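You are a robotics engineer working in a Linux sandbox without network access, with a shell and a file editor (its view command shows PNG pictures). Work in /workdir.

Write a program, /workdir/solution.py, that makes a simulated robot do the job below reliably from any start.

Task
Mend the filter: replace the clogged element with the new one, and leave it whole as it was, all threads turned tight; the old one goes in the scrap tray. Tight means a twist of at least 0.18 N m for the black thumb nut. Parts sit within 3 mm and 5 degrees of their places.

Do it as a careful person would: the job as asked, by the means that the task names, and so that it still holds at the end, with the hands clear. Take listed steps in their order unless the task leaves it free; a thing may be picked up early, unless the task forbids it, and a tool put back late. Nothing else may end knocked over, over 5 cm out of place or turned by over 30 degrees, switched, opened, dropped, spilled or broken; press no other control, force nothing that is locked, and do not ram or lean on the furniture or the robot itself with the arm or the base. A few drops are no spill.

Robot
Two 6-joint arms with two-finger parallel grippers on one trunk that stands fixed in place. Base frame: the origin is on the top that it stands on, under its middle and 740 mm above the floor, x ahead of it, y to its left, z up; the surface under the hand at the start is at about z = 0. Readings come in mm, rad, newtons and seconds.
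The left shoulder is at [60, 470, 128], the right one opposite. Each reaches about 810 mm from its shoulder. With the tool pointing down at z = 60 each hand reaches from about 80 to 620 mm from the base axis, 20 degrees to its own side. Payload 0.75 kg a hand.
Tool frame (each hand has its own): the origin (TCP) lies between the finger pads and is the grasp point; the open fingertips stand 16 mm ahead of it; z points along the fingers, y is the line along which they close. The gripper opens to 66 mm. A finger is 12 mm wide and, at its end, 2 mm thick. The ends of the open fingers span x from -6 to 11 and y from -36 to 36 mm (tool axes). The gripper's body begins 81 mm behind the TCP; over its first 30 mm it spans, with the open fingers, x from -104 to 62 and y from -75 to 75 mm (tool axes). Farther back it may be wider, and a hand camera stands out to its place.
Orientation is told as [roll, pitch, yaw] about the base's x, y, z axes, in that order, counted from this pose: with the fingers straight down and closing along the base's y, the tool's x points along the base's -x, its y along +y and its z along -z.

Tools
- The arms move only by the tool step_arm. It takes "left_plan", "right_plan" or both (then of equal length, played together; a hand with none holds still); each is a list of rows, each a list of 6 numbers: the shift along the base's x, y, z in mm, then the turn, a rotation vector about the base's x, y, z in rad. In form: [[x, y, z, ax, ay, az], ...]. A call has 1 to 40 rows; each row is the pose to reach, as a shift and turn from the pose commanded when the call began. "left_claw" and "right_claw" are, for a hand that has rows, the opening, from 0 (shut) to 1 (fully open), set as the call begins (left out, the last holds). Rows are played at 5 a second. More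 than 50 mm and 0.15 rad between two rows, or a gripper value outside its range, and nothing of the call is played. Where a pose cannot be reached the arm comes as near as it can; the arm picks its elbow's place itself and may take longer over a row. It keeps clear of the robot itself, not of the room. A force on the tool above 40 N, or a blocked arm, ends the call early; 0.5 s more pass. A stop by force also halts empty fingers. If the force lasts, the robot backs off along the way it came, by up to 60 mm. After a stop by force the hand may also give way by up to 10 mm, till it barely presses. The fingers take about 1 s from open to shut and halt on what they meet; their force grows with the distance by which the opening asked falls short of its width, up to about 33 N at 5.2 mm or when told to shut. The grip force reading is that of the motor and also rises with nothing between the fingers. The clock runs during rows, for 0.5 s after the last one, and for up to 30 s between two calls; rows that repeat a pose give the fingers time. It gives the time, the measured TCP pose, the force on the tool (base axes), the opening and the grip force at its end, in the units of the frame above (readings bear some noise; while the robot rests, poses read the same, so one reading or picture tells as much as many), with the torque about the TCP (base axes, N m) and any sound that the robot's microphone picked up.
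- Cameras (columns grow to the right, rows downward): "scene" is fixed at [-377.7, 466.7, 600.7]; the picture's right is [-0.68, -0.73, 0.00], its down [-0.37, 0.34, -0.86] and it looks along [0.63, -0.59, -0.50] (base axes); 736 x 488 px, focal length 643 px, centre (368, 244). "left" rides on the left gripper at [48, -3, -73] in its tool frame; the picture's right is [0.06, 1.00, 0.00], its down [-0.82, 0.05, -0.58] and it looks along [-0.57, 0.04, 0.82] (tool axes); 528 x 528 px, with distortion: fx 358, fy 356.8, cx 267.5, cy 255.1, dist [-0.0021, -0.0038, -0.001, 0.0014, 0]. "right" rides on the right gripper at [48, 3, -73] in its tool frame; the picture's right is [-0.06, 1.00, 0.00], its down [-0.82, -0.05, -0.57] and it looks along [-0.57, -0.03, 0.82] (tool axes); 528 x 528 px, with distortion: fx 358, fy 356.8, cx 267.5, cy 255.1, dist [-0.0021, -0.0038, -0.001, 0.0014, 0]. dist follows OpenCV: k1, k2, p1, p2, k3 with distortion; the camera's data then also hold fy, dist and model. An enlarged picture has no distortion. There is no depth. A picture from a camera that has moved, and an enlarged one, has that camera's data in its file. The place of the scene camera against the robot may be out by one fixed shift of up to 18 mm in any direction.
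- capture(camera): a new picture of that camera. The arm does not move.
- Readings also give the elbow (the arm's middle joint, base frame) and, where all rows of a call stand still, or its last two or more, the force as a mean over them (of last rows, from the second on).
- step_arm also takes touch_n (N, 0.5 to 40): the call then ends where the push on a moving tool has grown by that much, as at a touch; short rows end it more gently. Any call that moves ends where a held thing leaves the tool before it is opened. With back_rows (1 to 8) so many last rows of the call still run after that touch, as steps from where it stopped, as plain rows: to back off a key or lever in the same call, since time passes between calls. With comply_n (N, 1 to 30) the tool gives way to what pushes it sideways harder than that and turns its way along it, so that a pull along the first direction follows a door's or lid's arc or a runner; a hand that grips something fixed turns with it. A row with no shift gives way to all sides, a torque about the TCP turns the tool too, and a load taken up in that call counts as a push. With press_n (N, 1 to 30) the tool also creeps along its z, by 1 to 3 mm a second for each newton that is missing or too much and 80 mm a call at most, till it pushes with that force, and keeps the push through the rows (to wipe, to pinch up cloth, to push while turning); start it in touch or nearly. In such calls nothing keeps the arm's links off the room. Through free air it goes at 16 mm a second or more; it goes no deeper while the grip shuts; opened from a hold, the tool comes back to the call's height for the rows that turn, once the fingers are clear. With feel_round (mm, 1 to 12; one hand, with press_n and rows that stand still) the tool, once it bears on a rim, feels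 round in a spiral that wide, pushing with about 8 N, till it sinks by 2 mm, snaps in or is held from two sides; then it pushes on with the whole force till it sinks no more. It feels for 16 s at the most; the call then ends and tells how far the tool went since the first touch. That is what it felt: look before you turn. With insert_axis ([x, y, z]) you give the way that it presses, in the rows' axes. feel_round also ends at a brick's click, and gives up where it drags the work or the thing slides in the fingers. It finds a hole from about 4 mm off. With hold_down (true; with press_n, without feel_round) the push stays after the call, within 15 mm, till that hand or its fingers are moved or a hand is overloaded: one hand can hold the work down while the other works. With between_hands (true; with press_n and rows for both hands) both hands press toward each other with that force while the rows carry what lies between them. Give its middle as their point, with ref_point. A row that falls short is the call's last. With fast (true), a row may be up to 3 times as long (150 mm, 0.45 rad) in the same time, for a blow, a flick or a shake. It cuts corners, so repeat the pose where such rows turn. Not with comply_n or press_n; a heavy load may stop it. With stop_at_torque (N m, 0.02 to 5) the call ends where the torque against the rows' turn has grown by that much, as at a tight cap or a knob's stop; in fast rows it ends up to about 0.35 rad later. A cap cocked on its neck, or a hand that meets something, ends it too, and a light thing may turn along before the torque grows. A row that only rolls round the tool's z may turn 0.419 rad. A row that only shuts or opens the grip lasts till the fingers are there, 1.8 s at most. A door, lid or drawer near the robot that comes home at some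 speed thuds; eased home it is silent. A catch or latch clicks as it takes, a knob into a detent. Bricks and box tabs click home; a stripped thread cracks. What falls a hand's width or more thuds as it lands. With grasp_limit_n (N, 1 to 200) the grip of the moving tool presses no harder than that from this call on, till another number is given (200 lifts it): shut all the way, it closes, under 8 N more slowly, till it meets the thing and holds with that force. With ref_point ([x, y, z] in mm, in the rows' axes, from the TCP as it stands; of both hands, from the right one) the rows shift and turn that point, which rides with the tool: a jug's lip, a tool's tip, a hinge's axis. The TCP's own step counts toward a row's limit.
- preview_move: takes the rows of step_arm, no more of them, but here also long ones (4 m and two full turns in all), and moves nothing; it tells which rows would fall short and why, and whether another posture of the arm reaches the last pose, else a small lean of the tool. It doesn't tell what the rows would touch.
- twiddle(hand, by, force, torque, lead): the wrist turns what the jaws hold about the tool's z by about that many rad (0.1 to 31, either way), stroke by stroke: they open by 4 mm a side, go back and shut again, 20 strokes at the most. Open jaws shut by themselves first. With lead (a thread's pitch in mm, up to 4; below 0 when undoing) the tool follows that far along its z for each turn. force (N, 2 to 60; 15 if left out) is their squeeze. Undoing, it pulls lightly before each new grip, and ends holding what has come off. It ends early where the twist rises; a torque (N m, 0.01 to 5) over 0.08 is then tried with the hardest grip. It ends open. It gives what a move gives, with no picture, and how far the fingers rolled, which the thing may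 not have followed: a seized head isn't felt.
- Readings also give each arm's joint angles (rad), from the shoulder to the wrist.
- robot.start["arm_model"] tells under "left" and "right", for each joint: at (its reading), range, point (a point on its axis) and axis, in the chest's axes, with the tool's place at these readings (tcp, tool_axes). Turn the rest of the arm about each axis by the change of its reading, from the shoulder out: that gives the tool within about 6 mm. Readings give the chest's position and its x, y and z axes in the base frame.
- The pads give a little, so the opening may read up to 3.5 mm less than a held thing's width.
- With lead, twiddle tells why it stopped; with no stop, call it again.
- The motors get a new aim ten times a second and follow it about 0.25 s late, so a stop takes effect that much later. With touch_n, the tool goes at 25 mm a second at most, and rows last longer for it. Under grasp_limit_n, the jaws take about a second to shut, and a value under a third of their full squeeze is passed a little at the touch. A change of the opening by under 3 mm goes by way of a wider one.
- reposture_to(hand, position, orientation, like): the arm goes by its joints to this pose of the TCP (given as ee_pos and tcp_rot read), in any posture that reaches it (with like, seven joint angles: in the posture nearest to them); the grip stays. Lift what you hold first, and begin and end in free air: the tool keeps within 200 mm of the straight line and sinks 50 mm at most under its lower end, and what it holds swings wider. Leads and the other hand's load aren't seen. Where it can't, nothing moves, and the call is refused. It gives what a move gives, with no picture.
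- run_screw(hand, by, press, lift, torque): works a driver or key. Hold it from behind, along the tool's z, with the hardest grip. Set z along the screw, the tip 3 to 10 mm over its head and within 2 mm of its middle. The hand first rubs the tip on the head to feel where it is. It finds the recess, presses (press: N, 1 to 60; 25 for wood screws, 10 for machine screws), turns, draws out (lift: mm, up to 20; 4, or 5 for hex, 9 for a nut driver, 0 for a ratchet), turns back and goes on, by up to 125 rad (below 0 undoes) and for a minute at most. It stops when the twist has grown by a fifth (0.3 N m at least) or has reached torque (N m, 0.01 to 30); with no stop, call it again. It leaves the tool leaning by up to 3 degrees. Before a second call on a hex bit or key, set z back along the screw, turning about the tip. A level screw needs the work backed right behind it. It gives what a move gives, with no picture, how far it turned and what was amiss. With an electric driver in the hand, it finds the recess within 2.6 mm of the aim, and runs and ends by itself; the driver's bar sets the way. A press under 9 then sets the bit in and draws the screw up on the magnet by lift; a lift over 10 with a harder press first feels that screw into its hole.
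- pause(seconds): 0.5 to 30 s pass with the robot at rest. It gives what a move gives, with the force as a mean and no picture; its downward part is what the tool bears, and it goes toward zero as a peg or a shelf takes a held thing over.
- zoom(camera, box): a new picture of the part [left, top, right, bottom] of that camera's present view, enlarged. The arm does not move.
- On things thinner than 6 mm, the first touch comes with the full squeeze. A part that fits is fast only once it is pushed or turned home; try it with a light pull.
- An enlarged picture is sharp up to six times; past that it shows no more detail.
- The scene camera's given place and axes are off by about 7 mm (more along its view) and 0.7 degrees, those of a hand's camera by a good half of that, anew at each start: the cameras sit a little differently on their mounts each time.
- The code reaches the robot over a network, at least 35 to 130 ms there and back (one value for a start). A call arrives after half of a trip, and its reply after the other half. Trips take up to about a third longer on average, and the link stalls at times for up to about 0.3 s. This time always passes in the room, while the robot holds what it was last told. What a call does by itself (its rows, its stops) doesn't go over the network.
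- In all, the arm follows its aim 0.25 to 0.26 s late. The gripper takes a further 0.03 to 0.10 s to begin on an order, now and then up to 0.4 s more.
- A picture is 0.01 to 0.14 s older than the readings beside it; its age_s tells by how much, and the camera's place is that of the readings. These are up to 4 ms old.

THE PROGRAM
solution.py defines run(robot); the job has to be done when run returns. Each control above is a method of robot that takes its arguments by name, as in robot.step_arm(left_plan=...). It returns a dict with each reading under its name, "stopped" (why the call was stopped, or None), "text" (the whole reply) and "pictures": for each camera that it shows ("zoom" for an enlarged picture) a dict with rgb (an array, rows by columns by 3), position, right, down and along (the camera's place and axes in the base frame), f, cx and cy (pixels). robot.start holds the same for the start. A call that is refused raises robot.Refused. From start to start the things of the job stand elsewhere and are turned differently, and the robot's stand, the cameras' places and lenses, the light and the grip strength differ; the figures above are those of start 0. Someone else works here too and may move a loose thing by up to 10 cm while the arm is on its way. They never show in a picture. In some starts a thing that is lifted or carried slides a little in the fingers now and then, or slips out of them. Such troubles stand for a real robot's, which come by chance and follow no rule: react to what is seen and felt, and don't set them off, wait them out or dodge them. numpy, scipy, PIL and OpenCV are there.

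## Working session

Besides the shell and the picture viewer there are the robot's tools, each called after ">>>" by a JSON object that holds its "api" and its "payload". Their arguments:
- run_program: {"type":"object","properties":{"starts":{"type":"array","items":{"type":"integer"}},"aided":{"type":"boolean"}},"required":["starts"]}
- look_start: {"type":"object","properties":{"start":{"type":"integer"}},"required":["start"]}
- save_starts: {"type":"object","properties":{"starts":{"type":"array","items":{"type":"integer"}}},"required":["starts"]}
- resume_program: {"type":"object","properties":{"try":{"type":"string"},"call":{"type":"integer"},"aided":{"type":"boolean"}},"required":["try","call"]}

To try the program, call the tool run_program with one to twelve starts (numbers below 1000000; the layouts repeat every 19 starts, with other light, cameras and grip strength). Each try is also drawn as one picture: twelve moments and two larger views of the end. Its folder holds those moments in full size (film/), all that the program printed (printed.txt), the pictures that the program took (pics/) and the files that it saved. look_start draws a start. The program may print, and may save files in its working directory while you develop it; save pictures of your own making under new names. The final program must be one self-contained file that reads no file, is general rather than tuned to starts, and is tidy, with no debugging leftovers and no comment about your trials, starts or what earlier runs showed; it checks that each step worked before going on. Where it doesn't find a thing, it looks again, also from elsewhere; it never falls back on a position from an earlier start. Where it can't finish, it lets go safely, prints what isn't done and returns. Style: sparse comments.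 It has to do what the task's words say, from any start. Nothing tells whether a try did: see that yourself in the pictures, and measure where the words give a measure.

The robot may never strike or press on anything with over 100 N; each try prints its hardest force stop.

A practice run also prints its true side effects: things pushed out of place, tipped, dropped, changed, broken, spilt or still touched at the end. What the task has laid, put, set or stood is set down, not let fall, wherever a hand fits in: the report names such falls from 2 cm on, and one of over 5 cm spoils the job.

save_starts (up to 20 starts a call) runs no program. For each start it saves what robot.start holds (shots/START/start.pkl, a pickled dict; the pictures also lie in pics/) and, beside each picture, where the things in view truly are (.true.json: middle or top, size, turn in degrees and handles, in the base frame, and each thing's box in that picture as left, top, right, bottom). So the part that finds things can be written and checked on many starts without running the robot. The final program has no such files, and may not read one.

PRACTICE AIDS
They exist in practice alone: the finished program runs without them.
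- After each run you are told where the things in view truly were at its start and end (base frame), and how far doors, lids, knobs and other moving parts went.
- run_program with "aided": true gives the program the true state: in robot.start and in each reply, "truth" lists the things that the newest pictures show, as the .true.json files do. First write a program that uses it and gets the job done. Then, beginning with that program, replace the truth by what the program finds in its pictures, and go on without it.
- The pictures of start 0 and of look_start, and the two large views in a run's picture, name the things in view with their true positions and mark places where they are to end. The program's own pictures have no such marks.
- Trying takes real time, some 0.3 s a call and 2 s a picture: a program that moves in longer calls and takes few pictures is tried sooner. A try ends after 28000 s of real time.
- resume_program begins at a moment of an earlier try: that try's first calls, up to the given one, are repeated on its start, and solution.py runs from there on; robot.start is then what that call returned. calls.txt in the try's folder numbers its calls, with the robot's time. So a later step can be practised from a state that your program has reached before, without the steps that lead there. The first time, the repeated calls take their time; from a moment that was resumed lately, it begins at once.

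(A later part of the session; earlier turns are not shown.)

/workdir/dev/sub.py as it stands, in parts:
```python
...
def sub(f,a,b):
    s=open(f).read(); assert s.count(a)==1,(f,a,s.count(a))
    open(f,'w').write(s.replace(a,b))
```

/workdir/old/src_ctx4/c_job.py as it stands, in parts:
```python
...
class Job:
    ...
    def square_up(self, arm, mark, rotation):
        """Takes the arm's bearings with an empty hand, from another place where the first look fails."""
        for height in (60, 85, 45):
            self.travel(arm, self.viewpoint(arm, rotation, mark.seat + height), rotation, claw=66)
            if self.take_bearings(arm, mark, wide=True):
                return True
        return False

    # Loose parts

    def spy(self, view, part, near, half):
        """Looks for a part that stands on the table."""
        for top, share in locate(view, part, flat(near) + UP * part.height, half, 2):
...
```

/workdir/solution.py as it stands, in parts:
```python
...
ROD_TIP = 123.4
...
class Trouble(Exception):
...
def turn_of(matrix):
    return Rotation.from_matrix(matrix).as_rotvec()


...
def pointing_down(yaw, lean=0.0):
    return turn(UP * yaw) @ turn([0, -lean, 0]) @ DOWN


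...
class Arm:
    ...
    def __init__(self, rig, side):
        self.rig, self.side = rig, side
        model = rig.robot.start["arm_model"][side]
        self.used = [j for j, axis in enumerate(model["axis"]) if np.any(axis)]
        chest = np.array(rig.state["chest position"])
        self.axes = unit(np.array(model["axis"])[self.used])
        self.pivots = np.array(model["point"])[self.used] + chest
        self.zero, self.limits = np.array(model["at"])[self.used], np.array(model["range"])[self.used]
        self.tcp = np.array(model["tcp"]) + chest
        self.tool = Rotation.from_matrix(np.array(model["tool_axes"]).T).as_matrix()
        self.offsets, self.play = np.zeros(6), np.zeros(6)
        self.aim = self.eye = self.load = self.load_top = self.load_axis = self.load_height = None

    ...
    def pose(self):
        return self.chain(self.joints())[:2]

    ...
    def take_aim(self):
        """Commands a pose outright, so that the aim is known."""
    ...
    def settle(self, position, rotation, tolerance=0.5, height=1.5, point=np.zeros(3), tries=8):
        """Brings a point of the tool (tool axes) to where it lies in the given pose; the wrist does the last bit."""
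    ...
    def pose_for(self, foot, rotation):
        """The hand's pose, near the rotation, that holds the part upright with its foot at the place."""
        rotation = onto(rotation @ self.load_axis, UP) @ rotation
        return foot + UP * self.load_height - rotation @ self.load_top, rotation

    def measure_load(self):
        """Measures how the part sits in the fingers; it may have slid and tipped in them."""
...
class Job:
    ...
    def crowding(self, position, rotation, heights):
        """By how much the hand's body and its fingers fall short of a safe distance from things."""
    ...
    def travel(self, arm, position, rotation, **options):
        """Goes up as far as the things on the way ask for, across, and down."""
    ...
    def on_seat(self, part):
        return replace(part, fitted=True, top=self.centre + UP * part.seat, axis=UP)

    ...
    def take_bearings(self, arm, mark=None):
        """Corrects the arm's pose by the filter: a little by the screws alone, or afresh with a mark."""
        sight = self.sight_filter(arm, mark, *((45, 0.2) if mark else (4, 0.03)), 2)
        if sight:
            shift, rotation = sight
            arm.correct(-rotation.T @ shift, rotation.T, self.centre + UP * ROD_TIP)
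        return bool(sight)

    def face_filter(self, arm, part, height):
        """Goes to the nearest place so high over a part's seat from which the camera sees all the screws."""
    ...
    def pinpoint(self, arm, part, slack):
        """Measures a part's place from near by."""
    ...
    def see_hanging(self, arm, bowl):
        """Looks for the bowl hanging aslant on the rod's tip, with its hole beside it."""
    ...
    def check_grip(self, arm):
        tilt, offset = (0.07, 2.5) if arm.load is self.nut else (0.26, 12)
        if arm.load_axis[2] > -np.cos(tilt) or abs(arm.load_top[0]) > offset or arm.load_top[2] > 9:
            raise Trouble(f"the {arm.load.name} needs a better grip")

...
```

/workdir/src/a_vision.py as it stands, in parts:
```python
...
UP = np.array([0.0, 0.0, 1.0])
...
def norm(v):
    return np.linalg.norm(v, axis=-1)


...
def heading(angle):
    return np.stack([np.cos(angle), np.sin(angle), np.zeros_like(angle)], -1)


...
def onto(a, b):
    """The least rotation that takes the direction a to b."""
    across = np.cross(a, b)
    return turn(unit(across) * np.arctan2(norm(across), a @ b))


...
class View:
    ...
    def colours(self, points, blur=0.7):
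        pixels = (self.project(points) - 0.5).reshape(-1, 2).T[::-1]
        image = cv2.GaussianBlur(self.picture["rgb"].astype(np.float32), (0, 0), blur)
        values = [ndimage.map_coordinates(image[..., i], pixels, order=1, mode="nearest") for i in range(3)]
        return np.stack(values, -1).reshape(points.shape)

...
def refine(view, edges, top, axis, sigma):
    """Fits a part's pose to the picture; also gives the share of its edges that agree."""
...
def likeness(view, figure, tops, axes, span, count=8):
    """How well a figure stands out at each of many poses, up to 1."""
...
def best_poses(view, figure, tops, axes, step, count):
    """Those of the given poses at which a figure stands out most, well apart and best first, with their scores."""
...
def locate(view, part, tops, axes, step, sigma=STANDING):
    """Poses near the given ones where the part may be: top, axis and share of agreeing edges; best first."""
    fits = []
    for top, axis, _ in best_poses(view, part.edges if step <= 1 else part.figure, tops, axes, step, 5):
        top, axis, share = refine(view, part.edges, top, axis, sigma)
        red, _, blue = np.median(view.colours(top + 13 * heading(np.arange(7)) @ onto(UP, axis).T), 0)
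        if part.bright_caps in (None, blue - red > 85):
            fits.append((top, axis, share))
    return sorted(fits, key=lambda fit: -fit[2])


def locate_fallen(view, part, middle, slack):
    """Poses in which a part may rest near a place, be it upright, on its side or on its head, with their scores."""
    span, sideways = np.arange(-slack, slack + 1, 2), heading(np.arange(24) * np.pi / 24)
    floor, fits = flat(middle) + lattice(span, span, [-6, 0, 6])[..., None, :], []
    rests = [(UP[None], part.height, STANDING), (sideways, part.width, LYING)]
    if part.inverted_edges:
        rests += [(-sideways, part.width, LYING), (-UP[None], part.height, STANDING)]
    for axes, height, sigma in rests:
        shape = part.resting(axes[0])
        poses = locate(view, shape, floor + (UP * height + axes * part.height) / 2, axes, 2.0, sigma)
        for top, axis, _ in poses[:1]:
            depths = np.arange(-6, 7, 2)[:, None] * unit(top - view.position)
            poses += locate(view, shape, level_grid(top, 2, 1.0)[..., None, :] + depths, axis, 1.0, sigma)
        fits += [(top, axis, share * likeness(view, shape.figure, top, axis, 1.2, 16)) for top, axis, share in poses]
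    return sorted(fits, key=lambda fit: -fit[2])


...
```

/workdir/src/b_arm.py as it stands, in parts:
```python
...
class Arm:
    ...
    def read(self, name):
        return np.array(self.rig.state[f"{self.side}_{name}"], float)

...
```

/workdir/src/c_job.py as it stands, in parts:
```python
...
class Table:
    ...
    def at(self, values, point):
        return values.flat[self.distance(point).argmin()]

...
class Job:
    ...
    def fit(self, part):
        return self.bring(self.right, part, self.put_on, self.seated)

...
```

```bash
cd /workdir && sed -n 1,400p src/c_job.py
```

```text
def hand_points():
    """Points on the underside of the hand's body with its camera, and on its open fingers, in tool axes."""
    body = [lattice(np.linspace(-104, 62, 9), np.linspace(-75, 75, 8), [-81]),
            lattice([30, 50, 70], [-22, 0, 22], [-55]), lattice([-45, 0, 45], [-45, 0, 45], [-120, -160])]
    fingers = [lattice(xs, [-y, -33, 33, y], [z])
               for z, xs, y in ((16, (-3, 11), 37), (0, (-6, 16), 43), (-25, (-10, 22), 52), (-55, (-15, 30), 70))]
    return [np.vstack([points.reshape(-1, 3) for points in group]) for group in (body, fingers)]


class Table:
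    """Which places of the table were seen to be bare (1), covered (-1) or not at all (0)."""
    STEP = 5.0

    def __init__(self):
        self.cells = level_grid(np.array([250.0, 0, 0]), 450, self.STEP)
        self.state = np.zeros(self.cells.shape[:2], int)

    def note(self, view):
        bare, seen = is_mat(view.colours(self.cells, 1.5)), view.shows(self.cells)
        self.state[seen & ~bare & (self.state == 0)] = -1
        self.state[seen & bare] = 1

    def at(self, values, point):
        return values.flat[self.distance(point).argmin()]

    def distance(self, point):
        return norm(flat(self.cells - point))

    def room(self):
        return ndimage.distance_transform_edt(~ndimage.binary_opening(self.state < 1, np.ones((2, 2)))) * self.STEP

    def relief(self):
        """Whatever covers the table is taken to rise steeply from its front edge, and sheer from its sides."""
        covered = self.state < 0
        depth = ndimage.maximum_filter(ndimage.distance_transform_edt(covered, (1, 6)), (1, 17))
        return np.clip(1.4 * self.STEP * (depth * covered - 1), 0, 265)

    def lumps(self, view, part):
        """Places where the picture shows something of about the part's size, the likeliest first."""
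        cells, size = self.cells + UP * part.width / 2, (part.width + part.height) / 2 / self.STEP
        colours = view.colours(cells, 1.0)
        covered = view.shows(cells) * 1.0 * ~(is_mat(colours) | is_tray(colours))
        score = ndimage.gaussian_filter(covered, size / 4) - ndimage.gaussian_filter(covered, size * 0.7)
        peaks = (score == ndimage.maximum_filter(score, int(size))) & (score > 0.3)
        log('   lumps', [(c, round(s, 2)) for c, s in zip(cells[peaks], score[peaks])])  #D
        return cells[peaks][np.argsort(-score[peaks])]


class Job:
    HAND = hand_points()
    LOOKOUTS = {"right": [(130, -40, 0), (240, -40, 0), (70, -190, 0), (200, -200, 0), (270, -330, 0),
                          (230, -130, 1.5), (320, -60, 0.6), (150, -230, -1.3)],
                "left": [(110, 150, 0), (240, 130, 0), (70, 230, 0), (250, 290, 0), (200, 30, 0),
                         (230, 130, -1.5), (320, 60, -0.6), (150, 230, 1.3)]}
    LOOKOUT_HEIGHT = 285.0
    TRUNK_ROOM = 125.0
    LEANS = (0, 0.1, 0.2, 0.3, 0.4, 0.5, 0.6, -0.2, -0.4)
    SWING = 2.6
    LEAD = PITCH * SWING / np.pi
    TWIST = 0.36

    def __init__(self, robot):
        self.rig, self.table = Rig(robot), Table()
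        self.right, self.left = Arm(self.rig, "right"), Arm(self.rig, "left")
        self.parts = [replace(part) for part in (NUT, BOWL, OLD_ELEMENT, NEW_ELEMENT)]
        self.nut, self.bowl, self.old, self.new = self.parts
        self.centre, self.yaw, self.tray, self.tight = None, 0.0, None, False

    # Getting about

    def heights(self, spare=None):
        """How high things stand on each place of the table, leaving one part out."""
        heights = self.table.relief()
        columns = [(np.zeros(3), 45, 70), (np.zeros(3), 20, 200)]
        if self.centre is not None:
            heights[self.table.distance(self.centre) < 110] = 0
            columns += [(self.centre, 66, 45)] + [(self.centre, 5, ROD_TIP)] * (not (spare and spare.fitted))
        if self.tray is not None:
            heights[self.table.distance(self.tray) < 130] = 0
            columns.append((self.tray, 100, 35))
        for part in self.parts:
            if part.top is not None and not part.fitted:
                heights[self.table.distance(part.top) < 45] = 0
            if part.top is not None and part is not spare and not (spare and spare.fitted and part.fitted):
                columns.append((part.top, part.width / 2 + 3, part.top[2]))
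        for place, radius, height in columns:
            heights = np.where(self.table.distance(place) < radius, np.maximum(heights, height), heights)
        return heights

    def crowding(self, position, rotation, heights):
        """By how much the hand's body and its fingers fall short of a safe distance from things."""
        near, short = (heights > 0) & (self.table.distance(position) < 190), 0
        for points in self.HAND:
            gaps = (position + points @ rotation.T)[:, None] - (self.table.cells[near] + UP * heights[near][:, None])
            gaps[..., 2] = np.maximum(gaps[..., 2], 0)
            short += 25 - norm(gaps).min(initial=25)
        return short

    def best_rotation(self, arm, poses, lift, spare=None):
        """Of the poses that the arm reaches, also when lifted, the rotation that keeps clearest and leans least."""
        heights = self.heights(spare)

        def cost(pose):
            position, rotation = pose
            ahead = heading(self.yaw if arm is self.right else arm.bearing(position))
            lean, swing = np.arccos(np.clip([-rotation[2, 2], -unit(flat(rotation[:, 0])) @ ahead], -1, 1))
            return self.crowding(position, rotation, heights) + 30 * lean + 2 * swing

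        for position, rotation in sorted(poses, key=cost):
            if arm.reaches(position, rotation, lift):
                log('   rotation', np.degrees([np.arctan2(-rotation[1, 0], -rotation[0, 0]), np.arcsin(-rotation[2, 0])]), self.crowding(position, rotation, heights).round())  #D
                return rotation
        raise Trouble(f"a place is out of the {arm.side} arm's reach")

    def yaws(self):
        return self.yaw + np.arange(-11, 13) * np.pi / 12

    def safe_level(self, arm, start, end):
        """The height at which the hand and its load clear the things between two places."""
        way, cells = flat(end - start), self.table.cells
        along = np.clip(dot(cells - start, way) / max(way @ way, 1), 0, 1)
        aside, heights = norm(flat(cells - start - along[..., None] * way)), self.heights()
        hang = max(16, arm.load_height + arm.load_top[2]) if arm.load else 16
        return np.clip(max(heights[aside < 55].max() + hang + 22, heights[aside < 125].max() - 35), 165, 300)

    def travel(self, arm, position, rotation, **options):
        """Goes up as far as the things on the way ask for, across, and down."""
        (p, r), stages = arm.pose(), []
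        if norm(flat(position - p)) > 15 or norm(turn_of(rotation @ r.T)) > 0.3:
            level = self.safe_level(arm, p, position)
            if p[2] < level - 5:
                stages.append((arm.within_reach(flat(p) + UP * level, r), r))
            if position[2] < level - 5:
                stages.append((arm.within_reach(flat(position) + UP * level, rotation), rotation))
        if any(arm.go(*stage, **options) for stage in stages + [(position, rotation)]):
            raise Trouble(f"the {arm.side} arm was stopped on its way")

    def rest(self, arm):
        self.travel(arm, np.array([260, np.sign(arm.pivots[0, 1]) * 350, self.LOOKOUT_HEIGHT]), DOWN, claw=66)

    def lookouts(self, arm):
        """Pictures of the table from on high, each with the place that lies in its middle."""
        for x, y, yaw in self.LOOKOUTS[arm.side]:
            rotation = pointing_down(yaw)
            self.travel(arm, arm.within_reach(np.array([x, y, self.LOOKOUT_HEIGHT]), rotation), rotation)
            view = arm.look()
            if arm.offsets.any() and not arm.load:
                self.table.note(view)
            yield view, np.array([x, y, 0]) + 60 * heading(yaw)

    def look_down(self, arm, place, height):
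        rotation = pointing_down(arm.bearing(place) / 2)
        place = flat(place) + 40 * rotation[:, 0]
        place = unit(place) * max(norm(place), self.TRUNK_ROOM)
        self.travel(arm, arm.within_reach(place + UP * max(height, self.safe_level(arm, place, place)), rotation), rotation)
        return arm.look()

    # The filter

    def screws(self):
        return self.centre + SCREWS @ turn(UP * self.yaw).T

    def on_seat(self, part):
        return replace(part, fitted=True, top=self.centre + UP * part.seat, axis=UP)

    def sight_filter(self, arm, mark, slack, swing, least):
        """The filter's shift and turn about the rod's tip as the hand's camera sees it, or None.

        The screws lie in one plane, so a fitted part (the mark) is needed to tell an unknown tilt.
        """
        tip = self.centre + UP * ROD_TIP
        top = self.centre + UP * mark.seat if mark else tip
        view = arm.look(np.vstack([self.screws(), top + UP * 15]), 6 + slack * 0.6)
        pairs = match_screws(screw_spots(view, self.centre, 70 + slack), self.screws(), slack, swing)
        keep('view', name='filter', view=view.__dict__, centre=self.centre, pairs=pairs, truth=self.rig.robot.truth)  #D
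        if len(pairs) < least:
            log('   screws', len(pairs))  #D
            return None
        sigma = np.array([20, 20, 20, 0.06, 0.06, 0.06 + swing] if mark else [0.7, 0.7, 0.7, 0.003, 0.003, 0.004])
        scale = 0.06 + 0.2 * view.pixel_size(self.centre)
        shift, rotation, misfit = line_up(view.position, pairs, tip, sigma, scale)
        if mark:
            half, depth = (5, 0.3) if len(pairs) == 4 else (20, 3)
            fits = locate(view.moved(-rotation.T @ shift, rotation.T, tip), mark, level_grid(top, half, 1.0), UP, 1.0,
                          (2, 2, depth, 0.01, 0.01, 0.01))
            log('   mark', mark.name, [(t - top, round(s, 2)) for t, a, s in fits[:1]])  #D
            if not fits or fits[0][2] < 0.5:
                return None
            pairs.append((top, tip + shift + rotation @ (fits[0][0] - tip)))
            shift, rotation, misfit = line_up(view.position, pairs, tip, sigma, scale)
        log('   filter', len(pairs), shift, np.degrees(turn_of(rotation)), round(misfit, 2))  #D
        return (shift, rotation) if misfit < 1.5 and rotation[2, 2] > 0.97 else None

    def fix_filter(self, arm, height):
        """Measures the filter from above; its axis and its foot correct the arm's tilt and height."""
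        self.travel(arm, arm.within_reach(self.centre + UP * height, DOWN), DOWN)
        sight = self.sight_filter(arm, self.nut, 35, np.pi / 2, 3)
        if sight:
            (shift, rotation), p = sight, arm.pose()[0]
            level = onto(rotation[:, 2], UP)
            foot = p + level @ (self.centre + UP * ROD_TIP + shift - rotation[:, 2] * ROD_TIP - p)
            arm.correct(-UP * foot[2], level, p)
            self.centre, self.yaw = flat(foot), self.yaw + turn_of(level @ rotation)[2]
            log('filter at', self.centre, np.degrees(self.yaw))  #D
        return bool(sight)

    def find_filter(self, arm):
        """Looks for the nut, and for the screws round it before coming nearer."""
        for view, middle in self.lookouts(arm):
            tops = level_grid(middle + UP * self.nut.seat, 170, 2.5)
            for place, _, score in best_poses(view, self.nut.figure[:1], tops, UP, 2.5, 2):
                log('nut?', place, round(score, 2))  #D
                self.centre, self.yaw = flat(place), 0.0
                if score > 0.8 and self.fix_filter(arm, self.LOOKOUT_HEIGHT):
                    any(self.fix_filter(arm, height) for height in (210, 190, 230))
                    for part in (self.nut, self.bowl, self.old):
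                        part.top = self.centre + UP * part.seat
                    return
        raise Trouble("the filter was not found")

    def take_bearings(self, arm, mark=None):
        """Corrects the arm's pose by the filter: a little by the screws alone, or afresh with a mark."""
        sight = self.sight_filter(arm, mark, *((45, 0.2) if mark else (4, 0.03)), 2)
        if sight:
            shift, rotation = sight
            arm.correct(-rotation.T @ shift, rotation.T, self.centre + UP * ROD_TIP)
        return bool(sight)

    def face_filter(self, arm, part, height):
        """Goes to the nearest place so high over a part's seat from which the camera sees all the screws."""
        rotation = self.grip_rotation(arm, self.on_seat(part))
        for back in range(0, 200, 8):
            place = self.centre + UP * (part.seat + height) + back * unit(flat(rotation[:, 0]))
            if arm.camera(place, rotation).project(self.screws())[:, 1].min() > (15 if arm.offsets.any() else 60):
                break
        self.travel(arm, arm.within_reach(place, rotation), rotation)

    def square_up(self, arm, mark):
        sights = 0
        for height in (60, 60, 85, 45, 110):
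            self.face_filter(arm, mark, height)
            sights += self.take_bearings(arm, mark)
            if sights == 2:
                break
        if not sights:
            raise Trouble(f"the {arm.side} hand does not see the filter")

    # Finding the parts

    def pinpoint(self, arm, part, slack):
        """Measures a part's place from near by."""
        view = arm.look(part.extent(part.top, part.axis), slack + 6)
        rises = np.arange(-6, 13 if part.fitted else 7, 2)[:, None]
        tops = level_grid(part.top, slack, 1.0)[..., None, :] + UP * rises
        fits = locate(view, part.resting(part.axis), tops, part.axis, 1.0, LYING if part.lying() else STANDING)
        keep('view', name='pinpoint', view=view.__dict__, part=part.name, top=part.top, truth=self.rig.robot.truth)  #D
        log('   pinpoint', part.name, [(t - (self.centre if part.fitted else 0), round(s, 2)) for t, a, s in fits[:1]], brief(self, part))  #D
        if not fits or fits[0][2] < 0.6:
            return False
        part.top, part.axis = fits[0][0], fits[0][1] if part.lying() else part.axis
        return True

    def see_on_rod(self, arm, part):
        self.face_filter(arm, part, 60)
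        self.take_bearings(arm)
        guess = self.on_seat(part)
        seen = (self.pinpoint(arm, guess, 4 if arm is self.right else 12)
                or part is self.bowl and self.see_hanging(arm, guess))
        if seen:
            part.top, part.axis, part.fitted = guess.top, guess.axis, True
        return seen

    def see_hanging(self, arm, bowl):
        """Looks for the bowl hanging aslant on the rod's tip, with its hole beside it."""
        perch = self.centre + UP * (ROD_TIP + 4)
        view = arm.look(bowl.extent(perch, UP), 12)
        top, axis, share = max((refine(view, bowl.edges, perch + 6 * way, unit(UP + 0.17 * way), ASLANT)
                                for way in heading(np.arange(24) * np.pi / 12)), key=lambda fit: fit[2])
        keep('view', name='hanging', view=view.__dict__, part=bowl.name, centre=self.centre, truth=self.rig.robot.truth)  #D
        log('!  hanging', top - self.centre, np.degrees(axis[:2]), round(share, 2), brief(self, bowl))  #D
        bowl.top, bowl.axis = top, axis
        return share > 0.66

    def spy(self, view, part, near, half, least):
        """The places where the picture may show the part standing on the table."""
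        step, heights, places = np.clip(half / 60, 2, 3), self.heights(), []
        for top, _, share in locate(view, part, level_grid(flat(near) + UP * part.height, half, step), UP, step):
            score = share * likeness(view, part.figure, top, UP, 2.0)
            if score > 0.33: log('   spy', part.name, top, round(share, 2), round(score, 2), self.table.at(self.table.relief(), top), brief(self, part))  #D
            if ((score > least or share > 0.8) and self.table.at(heights, top) < 150
                    and all(norm(top - place) > 20 for place in places)):
                places.append(top)
        return places

    def see_on_table(self, arm, part, near):
        for top in self.spy(self.look_down(arm, near, 210), part, near, 120, 0.45):
            part.top, part.axis, part.fitted = top, UP, False
            return True
        return False

    def find_standing(self, arm, part):
        if part.top is not None and self.see_on_table(arm, part, part.top):
            return True
        log('! searching', part.name, brief(self, part))  #D
        return any(self.see_on_table(arm, part, top)
                   for view, middle in self.lookouts(arm) for top in self.spy(view, part, middle, 240, 0.35))

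    def make_out(self, arm, part, middle, slack=20):
        """Measures from near by how a part that fell has come to rest."""
        self.look_down(arm, middle, 180)
        reach = np.hypot(part.width, part.height) / 2
        view = arm.look(middle + reach * np.vstack([np.eye(3), -np.eye(3)]), slack)
        fits = locate_fallen(view, part, middle, slack)
        keep('view', name='fallen', view=view.__dict__, part=part.name, middle=middle, slack=slack, truth=self.rig.robot.truth)  #D
        log('!  make out', part.name, [(t - a * part.height / 2, a * 10, round(s, 2)) for t, a, s in fits[:1]], [round(s, 2) for t, a, s in fits if a @ fits[0][1] < .7][:1], brief(self, part))  #D
        if not fits or fits[0][2] < 0.45:
            return False
        top, axis, _ = fits[0]
        part.top, part.axis, part.fitted = top, axis if abs(axis[2]) < 0.5 else UP * np.sign(axis[2]), False
        return True

    def find_fallen(self, arm, part):
        known = [self.centre] + [other.top for other in self.parts if other is not part and other.top is not None]
        views = (view for view, _ in self.lookouts(arm))
        for view in views if part.top is None else itertools.chain([self.look_down(arm, part.top, 250)], views):
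            for place in self.table.lumps(view, part):
                low = self.table.at(self.table.state, place) and self.table.at(self.heights(part), place) < 60
                if low and norm(flat(place - known)).min() > 20 and arm.reaches(place, DOWN, 150):
                    known.append(place)
                    if self.make_out(arm, part, place):
                        return True
        return False

    def find(self, arm, part):
        """Looks for a part where it was last, then all over the table, then on the rod."""
        near_rod = part.top is not None and norm(flat(part.top - self.centre)) < 20
        found = (near_rod and self.see_on_rod(arm, part) or not part.fell and self.find_standing(arm, part)
                 or self.find_fallen(arm, part) or self.see_on_rod(arm, part))
        part.fell = found and not part.upright()
        if not found:
            raise Trouble(f"the {part.name} was not found")

    # Taking and setting down

    def grip_position(self, part, rotation):
        if not part.upright():
            shortfall = max(0, 18 - (part.width if part.lying() else part.height) / 2)
            return part.middle() + rotation[:, 2] / rotation[2, 2] * shortfall
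        return part.top - part.axis * part.grip_depth - rotation[:, 0] * (0 if part is self.nut else 3)

    def grip_rotation(self, arm, part):
        rotations = [pointing_down(yaw, lean) for lean in self.LEANS for yaw in self.yaws()]
        poses = [(self.grip_position(part, rotation), rotation) for rotation in rotations]
        return self.best_rotation(arm, poses, 105 if part.fitted else 60, part)

    def pick(self, arm, part):
        rotation, hover = self.grip_rotation(arm, part), UP * (part.grip_depth + 32)
        self.travel(arm, self.grip_position(part, rotation) + hover, rotation, claw=66)
        if not self.pinpoint(arm, part, 18):
            raise Trouble(f"the {part.name} is no longer in its place")
        arm.settle(self.grip_position(part, rotation) + hover, rotation, 1.2, 6)
        if (arm.go(self.grip_position(part, rotation) + UP * 2, rotation, pace=10, touch_n=20)
                or not self.pinpoint(arm, part, 8)):
            arm.rise(hover[2])
            raise Trouble(f"the fingers did not get round the {part.name}")
        arm.settle(self.grip_position(part, rotation), rotation, 0.8)
        self.grasp(arm, part, part.axis)

    def grasp(self, arm, part, up=UP):
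        arm.claw(0)
        log('grasp', part.name, arm.read("opening"))  #D
        if abs(arm.read("opening") - part.width + 1) > 4:
            raise Trouble(f"the grip missed the {part.name}")
        arm.hold(part, up)

    def lift(self, arm):
        """Lifts the gripped part straight off the rod or the table."""
        part = arm.load
        height, pace = (ROD_TIP + 14 - arm.foot_height(), 8) if part.fitted else (25, 12)
        part.fitted, part.top = False, None
        if arm.rise(height, pace=pace):
            raise Trouble(f"the {part.name} is stuck")

    def release(self, arm):
        part = arm.unload()
        part.fitted = norm(flat(part.top - self.centre)) < 20
        arm.claw(min(66, part.width + 16))
        arm.rise(part.grip_depth + 32, pace=15)

    def setting_poses(self, arm, foot):
        return [arm.pose_for(foot, pointing_down(yaw)) for yaw in self.yaws()]

    def carry(self, arm, foot, poses=None):
        """Brings the held part upright over a place; gives the hand's rotation."""
        rotation = self.best_rotation(arm, poses or self.setting_poses(arm, foot), 90)
        self.travel(arm, *arm.pose_for(foot + UP * 90, rotation))
        return rotation
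```

```bash
cd /workdir && sed -n 400,800p src/c_job.py
```

```text
    def set_down(self, arm, foot, rotation):
        """Lowers the held part till it stands, and lets go. Tells whether the way was free."""
        arm.measure_load()
        arm.go(*arm.pose_for(foot + UP * 14, rotation), pace=8, touch_n=15)
        for _ in range(2):
            arm.go(*arm.pose_for(foot - UP * 14, rotation), pace=2.5, touch_n=8)
            if arm.foot_height() < foot[2] + 5:
                break
            arm.measure_load()
        log('   down', arm.pose()[0] - arm.pose_for(foot, rotation)[0], brief(self, arm.load))  #D
        if arm.foot_height() > foot[2] + 14:
            arm.go(*arm.pose_for(foot + UP * 90, rotation))
            return False
        self.release(arm)
        return True

    def free_spots(self, arm, part):
        """Bare places near the filter where the hand has room to set the part down and to take it again."""
        heights, cells, distance = self.heights(), self.table.cells, self.table.distance
        room = np.minimum(self.table.room(), ndimage.distance_transform_edt(heights == 0) * Table.STEP) - part.width / 2
        merit = np.minimum(room, 60) - 0.08 * distance(self.centre) - 0.15 * abs(distance(arm.pivots[0]) - 380)
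        merit[(distance(self.centre) < 125) | (distance(arm.pivots[0]) < 220) | (cells[..., 0] < 110)] = -np.inf
        merit[room < 15] = -np.inf
        while merit.max() > -np.inf:
            spot = cells[np.unravel_index(merit.argmax(), merit.shape)]
            merit[distance(spot) < 40] = -np.inf
            grip = spot + UP * (part.height - part.grip_depth)
            crowding = min(self.crowding(grip, pointing_down(yaw), heights) for yaw in (-1, 0, 1))
            log('   spot', spot, self.table.at(room, spot).round(), crowding.round())  #D
            if crowding < 7 and arm.posture(spot + UP * 200, DOWN) is not None:
                yield spot

    def park(self, arm):
        if not any(self.set_down(arm, spot, self.carry(arm, spot)) for spot in self.free_spots(arm, arm.load)):
            raise Trouble(f"there is no room to set the {arm.load.name} down")

    def let_go(self, arm):
        """Frees the hand; what it still holds is set down, on the rod if that runs through it."""
        part = arm.load
        if part and norm(flat(arm.held()[0] - self.centre)) < 20 and arm.foot_height() < ROD_TIP + 2:
            if part is not self.nut:
                arm.rise(part.seat - part.height - 6 - arm.foot_height(), pace=3, touch_n=12)
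            self.release(arm)
        elif part:
            self.park(arm)
        if arm.read("opening") < 60:
            arm.claw(66)

    # Parts that fell

    def clear_poses(self, arm, poses, leeway, spare=None):
        """Those poses that the hand reaches and has room in, also when drawn back."""
        heights = self.heights(spare)
        return [(p, r) for p, r in poses
                if all(self.crowding(p - back * r[:, 2], r, heights) < leeway for back in (0, 75)) and arm.reaches(p, r, 90)]

    def fallen_grips(self, part, leans):
        """Hand poses across a fallen part, for leans with the hand heading toward its top and heading away from it."""
        ends = [part.axis] if part.inverted_edges else [part.axis, -part.axis]
        yaws = [np.arctan2(y, x) for x, y, _ in ends] if part.lying() else self.yaws()
        rotations = [pointing_down(yaw + flip, lean) for yaw in yaws for flip, some in zip((0, np.pi), leans)
                     for lean in some]
        return [(self.grip_position(part, rotation), rotation) for rotation in rotations]

    def tipping_grips(self, arm, part, leeway):
        """Grips from which a quarter turn of the hand brings a fallen part nearer to upright."""
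        return self.clear_poses(arm, self.fallen_grips(part, ([-0.6], [np.pi / 2 - 0.6])), leeway, part)

    def pick_fallen(self, arm, part):
        tipping = self.tipping_grips(arm, part, 16) if part is not self.old else []
        rotation = self.best_rotation(arm, tipping or self.fallen_grips(part, [self.LEANS] * 2), 60, part)
        self.travel(arm, self.grip_position(part, rotation) - 75 * rotation[:, 2], rotation, claw=66)
        if not self.pinpoint(arm, part, 12):
            raise Trouble(f"the {part.name} no longer lies as it did")
        rotation = onto(rotation[:, 1], unit(flat(rotation[:, 1] - part.axis * (rotation[:, 1] @ part.axis)))) @ rotation
        position = self.grip_position(part, rotation)
        arm.settle(position - 60 * rotation[:, 2], rotation, 1.2, 4)
        if arm.go(position - 6 * rotation[:, 2], rotation, pace=8, touch_n=20):
            arm.go(position - 75 * rotation[:, 2])
            raise Trouble(f"the fingers did not get round the {part.name}")
        self.pinpoint(arm, part, 8)
        if arm.go(self.grip_position(part, rotation), rotation, pace=3, touch_n=10):
            arm.rise(3)
        self.grasp(arm, part, unit(flat(-rotation[:, 2])) if tipping else UP)

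    def turn_up(self, arm, part):
        """Moves a fallen part to a spot with room to go on, a quarter turn nearer to upright if it can be gripped so."""
        self.pick_fallen(arm, part)
        own_axis = part.axis @ arm.pose()[1]
        self.lift(arm)
        for spot in self.free_spots(arm, part):
            poses = []
            for position, rotation in self.clear_poses(arm, self.setting_poses(arm, spot), 10):
                axis = rotation @ own_axis
                laid = replace(part, axis=axis, top=spot + UP * arm.load_height / 2 + axis * part.height / 2)
                if not laid.lying() or self.tipping_grips(arm, laid, 3):
                    poses.append((position, rotation))
            if poses and self.set_down(arm, spot, self.carry(arm, spot, poses)):
                return
        raise Trouble(f"there is no room to turn the {part.name} over")

    # The tray

    def spy_tray(self, arm, view):
        """Finds the tray by its colour. With a load in the way, its known place stands as long as it fits."""
        cells = self.table.cells + UP * 28
        colours, seen = view.colours(cells, 1.0), view.shows(cells)
        if arm.load:
            hidden = Delaunay(view.project(arm.load.extent(*arm.held())))
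            seen &= hidden.find_simplex(view.project(cells)) < 0
        vote = seen * np.where(is_tray(colours), 1, -1).astype(np.float32)
        grid, scores = level_grid(np.zeros(3), 110, Table.STEP), []
        for angle in np.arange(12) * np.pi / 12:
            inside = np.all(abs(grid @ turn(UP * angle))[..., :2] < [65, 80], -1)
            scores.append(cv2.filter2D(vote, -1, (inside / inside.sum()).astype(np.float32)))
        score = np.max(scores, 0)
        keep('view', name='tray', view=view.__dict__, truth=self.rig.robot.truth)  #D
        log('   tray', cells[score > score.max() - 0.01].mean(0), score.max().round(2), self.tray is not None and score[self.table.distance(self.tray) < 15].max().round(2), [t.get('top') for t in self.rig.robot.truth if 'tray' in t['name']][:1])  #D
        if score.max() < (0.15 if arm.load else 0.3):
            return False
        if not arm.load or score[self.table.distance(self.tray) < 15].max() < 0.8 * score.max():
            self.tray = flat(cells[score > score.max() - 0.01].mean(0))
        return True

    def find_tray(self, arm):
        for view, _ in self.lookouts(arm):
            if self.spy_tray(arm, view) and self.spy_tray(arm, self.look_down(arm, self.tray, 170)):
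                return
        raise Trouble("the scrap tray was not found")

    def scrap(self, arm, part):
        self.take(arm, part)
        for _ in range(4):
            place = self.tray
            rotation = self.carry(arm, place + UP * 4)
            if not self.spy_tray(arm, arm.look()):
                self.find_tray(arm)
            elif norm(self.tray - place) < 15 and self.set_down(arm, place + UP * 4, rotation):
                return
        raise Trouble("the way into the scrap tray is not free")

    def scrapped(self, arm, part):
        near = not part.fitted and norm(flat(part.top - self.tray)) < 110
        return near and self.spy_tray(arm, arm.look()) and norm(flat(part.top - self.tray)) < 70

    # On the rod

    def check_grip(self, arm):
        tilt, offset = (0.07, 2.5) if arm.load is self.nut else (0.26, 12)
        if arm.load_axis[2] > -np.cos(tilt) or abs(arm.load_top[0]) > offset or arm.load_top[2] > 9:
            raise Trouble(f"the {arm.load.name} needs a better grip")

    def line_up_load(self, arm, mouth, roll=None):
        """Holds the load's hole, so far above its foot, just over the rod's tip. Gives the foot's place at the touch."""
        part, rotation, foot = arm.load, pointing_down(self.yaw), self.centre + UP * (ROD_TIP - mouth)
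        self.check_grip(arm)
        self.travel(arm, *arm.pose_for(self.centre + UP * (ROD_TIP + 24), rotation))
        self.take_bearings(arm)
        if not arm.measure_load():
            raise Trouble(f"the {part.name} is not seen clearly in the fingers")
        self.check_grip(arm)
        if roll is not None:
            arm.roll_to(roll)
            rotation = arm.pose()[1]
        hole = arm.load_top - arm.load_axis * (part.height - mouth)
        if mouth:
            arm.settle(*arm.pose_for(self.centre + UP * (ROD_TIP + 12), rotation), 2, 6, hole)
        arm.go(*arm.pose_for(foot + UP * 7, rotation), pace=8)
        arm.settle(*arm.pose_for(foot + UP * 6, rotation), 0.4, 2.5, hole)
        trail(self, arm, 'aimed', hole)  #D
        return foot, rotation

    def put_on(self, arm, part):
        """Takes a part and slides it down the rod onto its seat."""
        self.take(arm, part)
        seat = self.centre + UP * (part.seat - part.height)
        for _ in range(3):
            _, rotation = self.line_up_load(arm, part.height - 3 if part is self.bowl else 0)
            for _ in range(3):
                arm.go(*arm.pose_for(seat - UP * 6, rotation), pace=3, touch_n=12)
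                if arm.foot_height() > seat[2] + 3.5:
                    arm.measure_load()
                trail(self, arm, f'pushed {arm.foot_height() - seat[2]:.1f}')  #D
                if arm.foot_height() < seat[2] + 3.5:
                    return self.release(arm)
                arm.feel_round()
                trail(self, arm, f'felt {arm.foot_height() - seat[2]:.1f}')  #D
            arm.rise(ROD_TIP + 14 - arm.foot_height(), pace=8)
        raise Trouble(f"the {part.name} does not go onto the rod")

    def seated(self, _, part):
        return part.fitted and part.top[2] < part.seat + (4 if part is self.nut else 3)

    def held_by_thread(self, arm, start):
        arm.rise(4, pace=2.5)
        trail(self, arm, 'pulled')  #D
        return arm.pose()[0][2] < start + 3

    def start_thread(self, arm):
        for _ in range(4):
            foot, rotation = self.line_up_load(arm, 0, -self.SWING)
            for _ in range(2):
                if arm.foot_height() > ROD_TIP + 2.5:
                    arm.go(*arm.pose_for(foot - UP * 6, rotation), pace=2, touch_n=10)
                    trail(self, arm, f'touched {arm.foot_height():.1f}')  #D
            arm.rise(-1)
            binds = arm.roll_to(self.SWING, stop_at_torque=0.2)
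            trail(self, arm, 'turned')  #D
            if binds:
                log('! binds')  #D
                arm.roll_to(-self.SWING - 0.2)
            if self.held_by_thread(arm, arm.pose()[0][2]):
                arm.take_aim()
                self.nut.fitted, self.nut.top = True, self.centre + UP * (ROD_TIP + self.nut.height - 2)
                return
            log('! thread missed')  #D
            arm.rise(15)
        raise Trouble("the nut does not take the thread")

    def reach_nut(self, arm):
        """Brings the open fingers round the nut on the rod."""
        nut, rotation = self.nut, pointing_down(self.yaw)
        nut.top = self.centre + UP * max(nut.top[2], nut.seat)
        arm.settle(nut.top + UP * 25, rotation, 1.5, 6)
        arm.go(nut.top + UP * 3, rotation, pace=10)

    def regrip_nut(self, arm, roll):
        arm.load = None
        arm.claw(46)
        if arm.roll_to(roll):
            raise Trouble("the open fingers do not pass round the nut")
        rotation = arm.pose()[1]
        rotation = onto(rotation[:, 2], -UP) @ rotation
        arm.settle(self.grip_position(self.nut, rotation), rotation, 0.9, 1.8)
        self.grasp(arm, self.nut)
        trail(self, arm, 'gripped')  #D

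    def undo_nut(self, arm):
        nut, loose, self.tight = self.nut, ROD_TIP + self.nut.height - 1, False
        self.reach_nut(arm)
        for _ in range(14):
            self.regrip_nut(arm, self.SWING)
            nut.top[2] = min(nut.top[2] + self.LEAD, loose)
            nearly_off, start = nut.top[2] > loose - 1.8, arm.pose()[0][2]
            if nearly_off:
                arm.rise(1)
            arm.roll_to(-self.SWING)
            trail(self, arm, 'turned')  #D
            if nearly_off and not self.held_by_thread(arm, start + 0.8):
                return
        raise Trouble("the nut does not come off")

    def turn_home(self, arm):
        """One stroke on the nut; where it resists, goes on by small steps. Tells whether it is tight."""
        self.regrip_nut(arm, -self.SWING)
        stopped, firm = arm.roll_to(self.SWING, pace=0.2, stop_at_torque=0.12), 0
        trail(self, arm, 'turned')  #D
        while stopped and arm.joints()[5] < self.SWING:
            arm.roll_to(arm.joints()[5] + 0.08)
            log('   twist', arm.twist().round(2), arm.joints()[5].round(2))  #D
            firm = firm + 1 if arm.twist() > 0.8 * self.TWIST else 0
            if arm.twist() > self.TWIST or firm > 12:
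                return True
        return False

    def tighten_nut(self, arm):
        nut = self.nut
        for _ in range(14):
            if self.turn_home(arm):
                self.tight = nut.top[2] < nut.seat + 3
                self.release(arm)
                if self.tight:
                    return
                self.take(arm, nut)
                break
            nut.top[2] = max(nut.top[2] - self.LEAD, nut.seat)
        raise Trouble("the nut does not run home")

    def screw_on(self, arm, nut):
        if nut.fitted and not self.tight:
            self.reach_nut(arm)
        else:
            self.take(arm, nut)
            self.start_thread(arm)
        self.tighten_nut(arm)

    def take(self, arm, part):
        if part is self.nut and part.fitted:
            self.undo_nut(arm)
        elif part.fell:
            self.pick_fallen(arm, part)
        else:
            self.pick(arm, part)
        self.lift(arm)

    def take_off(self, arm, part):
        self.take(arm, part)
        self.park(arm)

    # The steps; each tells whether it has seen its aim reached

    def prepare(self):
        for arm in (self.left, self.right):
            arm.take_aim()
            self.rest(arm)
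            if not arm.measure_mount():
                arm.go(arm.pose()[0] - [40, 0, 0])
                arm.measure_mount()
        self.find_filter(self.right)
        for view, middle in itertools.islice(self.lookouts(self.right), 5):
            if self.new.top is None:
                self.new.top = next(iter(self.spy(view, self.new, middle, 240, 0.45)), None)
        return True

    def bring(self, arm, part, move, arrived):
        self.let_go(arm)
        self.find(arm, part)
        if part.fell and part is not self.old:
            self.turn_up(arm, part)
        elif arrived(arm, part):
            return True
        else:
            move(arm, part)
        return False

    def remove(self, part):
        return self.bring(self.right, part, self.take_off, lambda *_: not part.fitted)

    def hand_over(self):
        self.rest(self.right)
        self.square_up(self.left, self.old)
        self.find_tray(self.left)
        return True

    def discard(self):
        scrapped = self.bring(self.left, self.old, self.scrap, self.scrapped)
        if scrapped:
            self.rest(self.left)
        return scrapped

    def fit(self, part):
        return self.bring(self.right, part, self.put_on, self.seated)

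    def fasten(self):
        fastened = self.bring(self.right, self.nut, self.screw_on, lambda *args: self.tight and self.seated(*args))
        if fastened:
            self.rest(self.right)
        return fastened

    def persist(self, step):
        patience = 14
        while patience > 0:
            patience -= 1
            try:
                if step():
                    return True
            except (Trouble, self.rig.robot.Refused) as trouble:
                patience -= 1
                log('! trouble', trouble)  #D
                print(f"Looking again: {trouble}.")
                for arm in (self.right, self.left):
                    arm.take_aim()
        return False

    def give_up(self):
        for arm in (self.right, self.left):
            with contextlib.suppress(Trouble, self.rig.robot.Refused):
                self.let_go(arm)
            with contextlib.suppress(Trouble, self.rig.robot.Refused):
                if arm.load:
                    arm.rise(-arm.foot_height() - 10, pace=3, touch_n=8)
                    self.release(arm)
                self.rest(arm)


def run(robot):
    job = Job(robot)
    steps = {"find the filter": job.prepare,
             "take the thumb nut off": lambda: job.remove(job.nut),
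             "take the bowl off": lambda: job.remove(job.bowl),
             "find the scrap tray": job.hand_over,
             "put the clogged element in the scrap tray": job.discard,
             "fit the new element": lambda: job.fit(job.new),
             "fit the bowl": lambda: job.fit(job.bowl),
             "turn the thumb nut tight": job.fasten}
    for name, step in list(steps.items()):
        if not job.persist(step):
            job.give_up()
            log('TROUBLE', name)  #D
            print(f"Not done: {'; '.join(steps)}.")
            return
        snap(job, name)  #D
        del steps[name]
    print("The filter is mended.")
```

```bash
cd /workdir && cat dev/sub.py && cat dev/mk.sh dev/final.sh && cat > /tmp/e1.py <<'EOF'
exec(open('/workdir/dev/sub.py').read())
sub(A, '''    fits = []
    for top, axis, _ in best_poses(view, part.edges if step <= 1 else part.figure, tops, axes, step, 5):
        top, axis, share = refine(view, part.edges, top, axis, sigma)
        red, _, blue = np.median(view.colours(top + 13 * heading(np.arange(7)) @ onto(UP, axis).T), 0)
        if part.bright_caps in (None, blue - red > 85):
            fits.append((top, axis, share))
    return sorted(fits, key=lambda fit: -fit[2])
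''', '''    poses = best_poses(view, part.edges if step <= 1 else part.figure, tops, axes, step, 5)
    return sorted((refine(view, part.edges, top, axis, sigma) for top, axis, _ in poses), key=lambda fit: -fit[2])


def colour_agrees(view, part, top):
    """Tells the new element from the clogged one by its cap, seen from above."""
    red, _, blue = np.median(view.colours(top + 13 * heading(np.arange(7))), 0)
    return part.bright_caps in (None, blue - red > 85)
''')
sub(A, '''        fits += [(top, axis, share * likeness(view, shape.figure, top, axis, 1.2, 16)) for top, axis, share in poses]
''', '''        fits += [(top, axis, share * likeness(view, shape.figure, top, axis, 1.2, 16))
                 for top, axis, share in poses if colour_agrees(view, shape, top)]
''')
sub(C, '''            if ((score > least or share > 0.8) and self.table.at(heights, top) < 150
                    and all(norm(top - place) > 20 for place in places)):
''', '''            if ((score > least or share > 0.8) and colour_agrees(view, part, top) and self.table.at(heights, top) < 150
                    and all(norm(top - place) > 20 for place in places)):
''')
EOF
python3 /tmp/e1.py; grep -n "tried\|def persist" src/c_job.py
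```

```text
A,B,C='/workdir/src/a_vision.py','/workdir/src/b_arm.py','/workdir/src/c_job.py'
def sub(f,a,b):
    s=open(f).read(); assert s.count(a)==1,(f,a,s.count(a))
    open(f,'w').write(s.replace(a,b))
#!/bin/bash
# builds a development solution.py from the hooks, the source and any further parts (which may define main)
cd /workdir; cat dev/hooks.py src/a_vision.py src/b_arm.py src/c_job.py | sed 's/^def run(robot):/def main(robot):/' > solution.py
cat /dev/null "$@" >> solution.py
cat >> solution.py <<'EOF2'

def run(robot):
    try: main(Proxy(robot))
    finally: dump()
EOF2
#!/bin/bash
cd /workdir; cat src/a_vision.py src/b_arm.py src/c_job.py | grep -v '#D$' > solution.py; python3 -m py_compile solution.py; wc -l solution.py
750:    def persist(self, step):
```

```bash
cd /workdir && cat > /tmp/e2.py <<'EOF'
exec(open('/workdir/dev/sub.py').read())
sub(B, '''        self.offsets, self.play = np.zeros(6), np.zeros(6)
        self.aim = self.eye''', '''        self.offsets, self.play, self.failed_rotations = np.zeros(6), np.zeros(6), []
        self.aim = self.eye''')
sub(C, '''            return self.crowding(position, rotation, heights) + 30 * lean + 2 * swing
''', '''            repeats = sum(norm(turn_of(rotation @ other.T)) < 0.4 for other in arm.failed_rotations[1:])
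            return self.crowding(position, rotation, heights) + 30 * lean + 2 * swing + 6 * repeats
''')
sub(C, '''        self.face_filter(arm, part, 60)
        self.take_bearings(arm)
        guess = self.on_seat(part)
        seen = (self.pinpoint(arm, guess, 4 if arm is self.right else 12)
                or part is self.bowl and self.see_hanging(arm, guess))
        if seen:
            part.top, part.axis, part.fitted = guess.top, guess.axis, True
        return seen
''', '''        for height in (60, 85, 45):
            self.face_filter(arm, part, height)
            self.take_bearings(arm)
            guess = self.on_seat(part)
            if (self.pinpoint(arm, guess, 4 if arm is self.right else 12)
                    or part is self.bowl and self.see_hanging(arm, guess)):
                part.top, part.axis, part.fitted = guess.top, guess.axis, True
                return True
        return False
''')
sub(C, '''        part, rotation, foot = arm.load, pointing_down(self.yaw), self.centre + UP * (ROD_TIP - mouth)
        self.check_grip(arm)
        self.travel(arm, *arm.pose_for(self.centre + UP * (ROD_TIP + 24), rotation))
        self.take_bearings(arm)
        if not arm.measure_load():
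            raise Trouble(f"the {part.name} is not seen clearly in the fingers")
        self.check_grip(arm)
''', '''        part, rotation, tip = arm.load, pointing_down(self.yaw), self.centre + UP * ROD_TIP
        self.check_grip(arm)
        for swing in (0, 0.6, -0.6):
            self.travel(arm, *arm.pose_for(tip + UP * 24, pointing_down(self.yaw + swing)))
            if arm.measure_load():
                break
        else:
            raise Trouble(f"the {part.name} is not seen clearly in the fingers")
        self.check_grip(arm)
        if swing:
            self.travel(arm, *arm.pose_for(tip + UP * 24, rotation))
        self.take_bearings(arm)
''')
sub(C, '''        hole = arm.load_top - arm.load_axis * (part.height - mouth)
        if mouth:
            arm.settle(*arm.pose_for(self.centre + UP * (ROD_TIP + 12), rotation), 2, 6, hole)
''', '''        hole, foot = arm.load_top - arm.load_axis * (part.height - mouth), tip - UP * mouth
        if mouth:
            arm.settle(*arm.pose_for(tip + UP * 12, rotation), 2, 6, hole)
''')
sub(C, '''        patience = 14
        while patience > 0:
''', '''        patience, self.right.failed_rotations, self.left.failed_rotations = 14, [], []
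        while patience > 0:
''')
sub(C, '''                for arm in (self.right, self.left):
                    arm.take_aim()
        return False
''', '''                for arm in (self.right, self.left):
                    arm.failed_rotations.append(arm.pose()[1])
                    arm.take_aim()
        return False
''')
EOF
python3 /tmp/e2.py && dev/mk.sh && python3 -m py_compile solution.py && cat dev/hooks.py
```

```text
import pickle as _pk, numpy as _np, time as _time
_np.set_printoptions(suppress=True,linewidth=200,precision=2)
LOG=[]; PX=None
LF=open('log.txt','w')
def _f(x):
    if isinstance(x,(list,tuple)): return ' '.join(map(_f,x))
    if isinstance(x,(float,_np.floating)): return f'{x:.2f}'
    if isinstance(x,_np.ndarray) and x.ndim==1: return '['+' '.join(f'{v:.1f}' for v in x)+']'
    return str(x)
def log(*a):
    a=[_f(x) for x in a]
    print(f'[{PX.n if PX else 0}]',*a,flush=True,file=LF)
    if str(a[0]).startswith(('TROUBLE','DONE','!')): print(f'[{PX.n}]',*a)
def keep(tag,**k): LOG.append((tag,dict(k,n=PX.n)))
NAMES={'thumb nut':'black thumb nut','bowl':'clear filter bowl','clogged element':'clogged element','new element':'element'}
def truth_of(job,part):
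    return [('T',t['centre'],t['tilt'],t['yaw']) for t in PX.truth if t['name']==NAMES[part.name] and 'centre' in t]
def brief(job,part): return ' '.join(f'T{_np.array(c).astype(int)} tilt {t} yaw {y}' for _,c,t,y in truth_of(job,part))
def trail(job,arm,tag,point=_np.zeros(3)):
    p,r=arm.pose(); log('  ',tag,p+r@point-job.centre,'tilt',r[:2,2]*57.3,'q5',arm.joints()[5].round(2),'F',arm.read('ft_force'),_f(list(arm.read('moment'))),arm.read('opening'),brief(job,arm.load) if arm.load else '','t',job.rig.state['t'])
class Proxy:
    def __init__(s,r):
        global PX
        s._r=r; s.start=r.start; s.Refused=r.Refused; s.n=0; s.truth=r.start.get('truth',[]); PX=s
    def __getattr__(s,name):
        def f(**k):
            res=getattr(s._r,name)(**k); s.n+=1
            if 'truth' in res: s.truth=res['truth']
            LOG.append((name,dict(n=s.n,args=k,res={a:b for a,b in res.items() if a!='pictures'})))
            if name not in('capture','zoom'):
                extra=[l for l in res['text'].split('\n') if l and not l.startswith(('left_','right_','chest','t:','left joints','right joints'))]
                if res.get('stopped') or extra: log('>>',name,{a:b for a,b in k.items() if 'plan' not in a},'->',str(res.get('stopped'))[:95],[e for e in extra if not e.startswith(('stopped','stops so','hardest'))])
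            return res
        return f
def dump(): _pk.dump(LOG,open('log.pkl','wb'))
def snap(job,tag):
    import copy
    st=dict(job={k:v for k,v in job.__dict__.items() if k not in('rig','table','right','left','nut','bowl','old','new','parts')},table=job.table.state,
      parts=[{k:v for k,v in p.__dict__.items() if k in('top','axis','fitted')} for p in job.parts],
      arms=[dict({k:v for k,v in a.__dict__.items() if k not in('rig','eye','load')},eye=a.eye and a.eye.__dict__,load=a.load and job.parts.index(a.load)) for a in(job.right,job.left)])
    LOG.append(('snap',dict(n=PX.n,tag=tag,st=copy.deepcopy(st)))); log('=== stage',tag)
def restore(job,run,n):
    st=[k for t,k in _pk.load(open(f'/workdir/runs/{run}/log.pkl','rb')) if t=='snap' and k['n']==n][-1]['st']
    job.__dict__.update(st['job']); job.table.state=st['table']
    for p,d in zip(job.parts,st['parts']): p.__dict__.update(d)
    for a,d in zip((job.right,job.left),st['arms']):
        e,l=d.pop('eye'),d.pop('load'); a.__dict__.update(d); a.load=None if l is None else job.parts[l]
        a.eye=e and View(e['picture'],e['position'],e['axes'])
    PX.n=n
```

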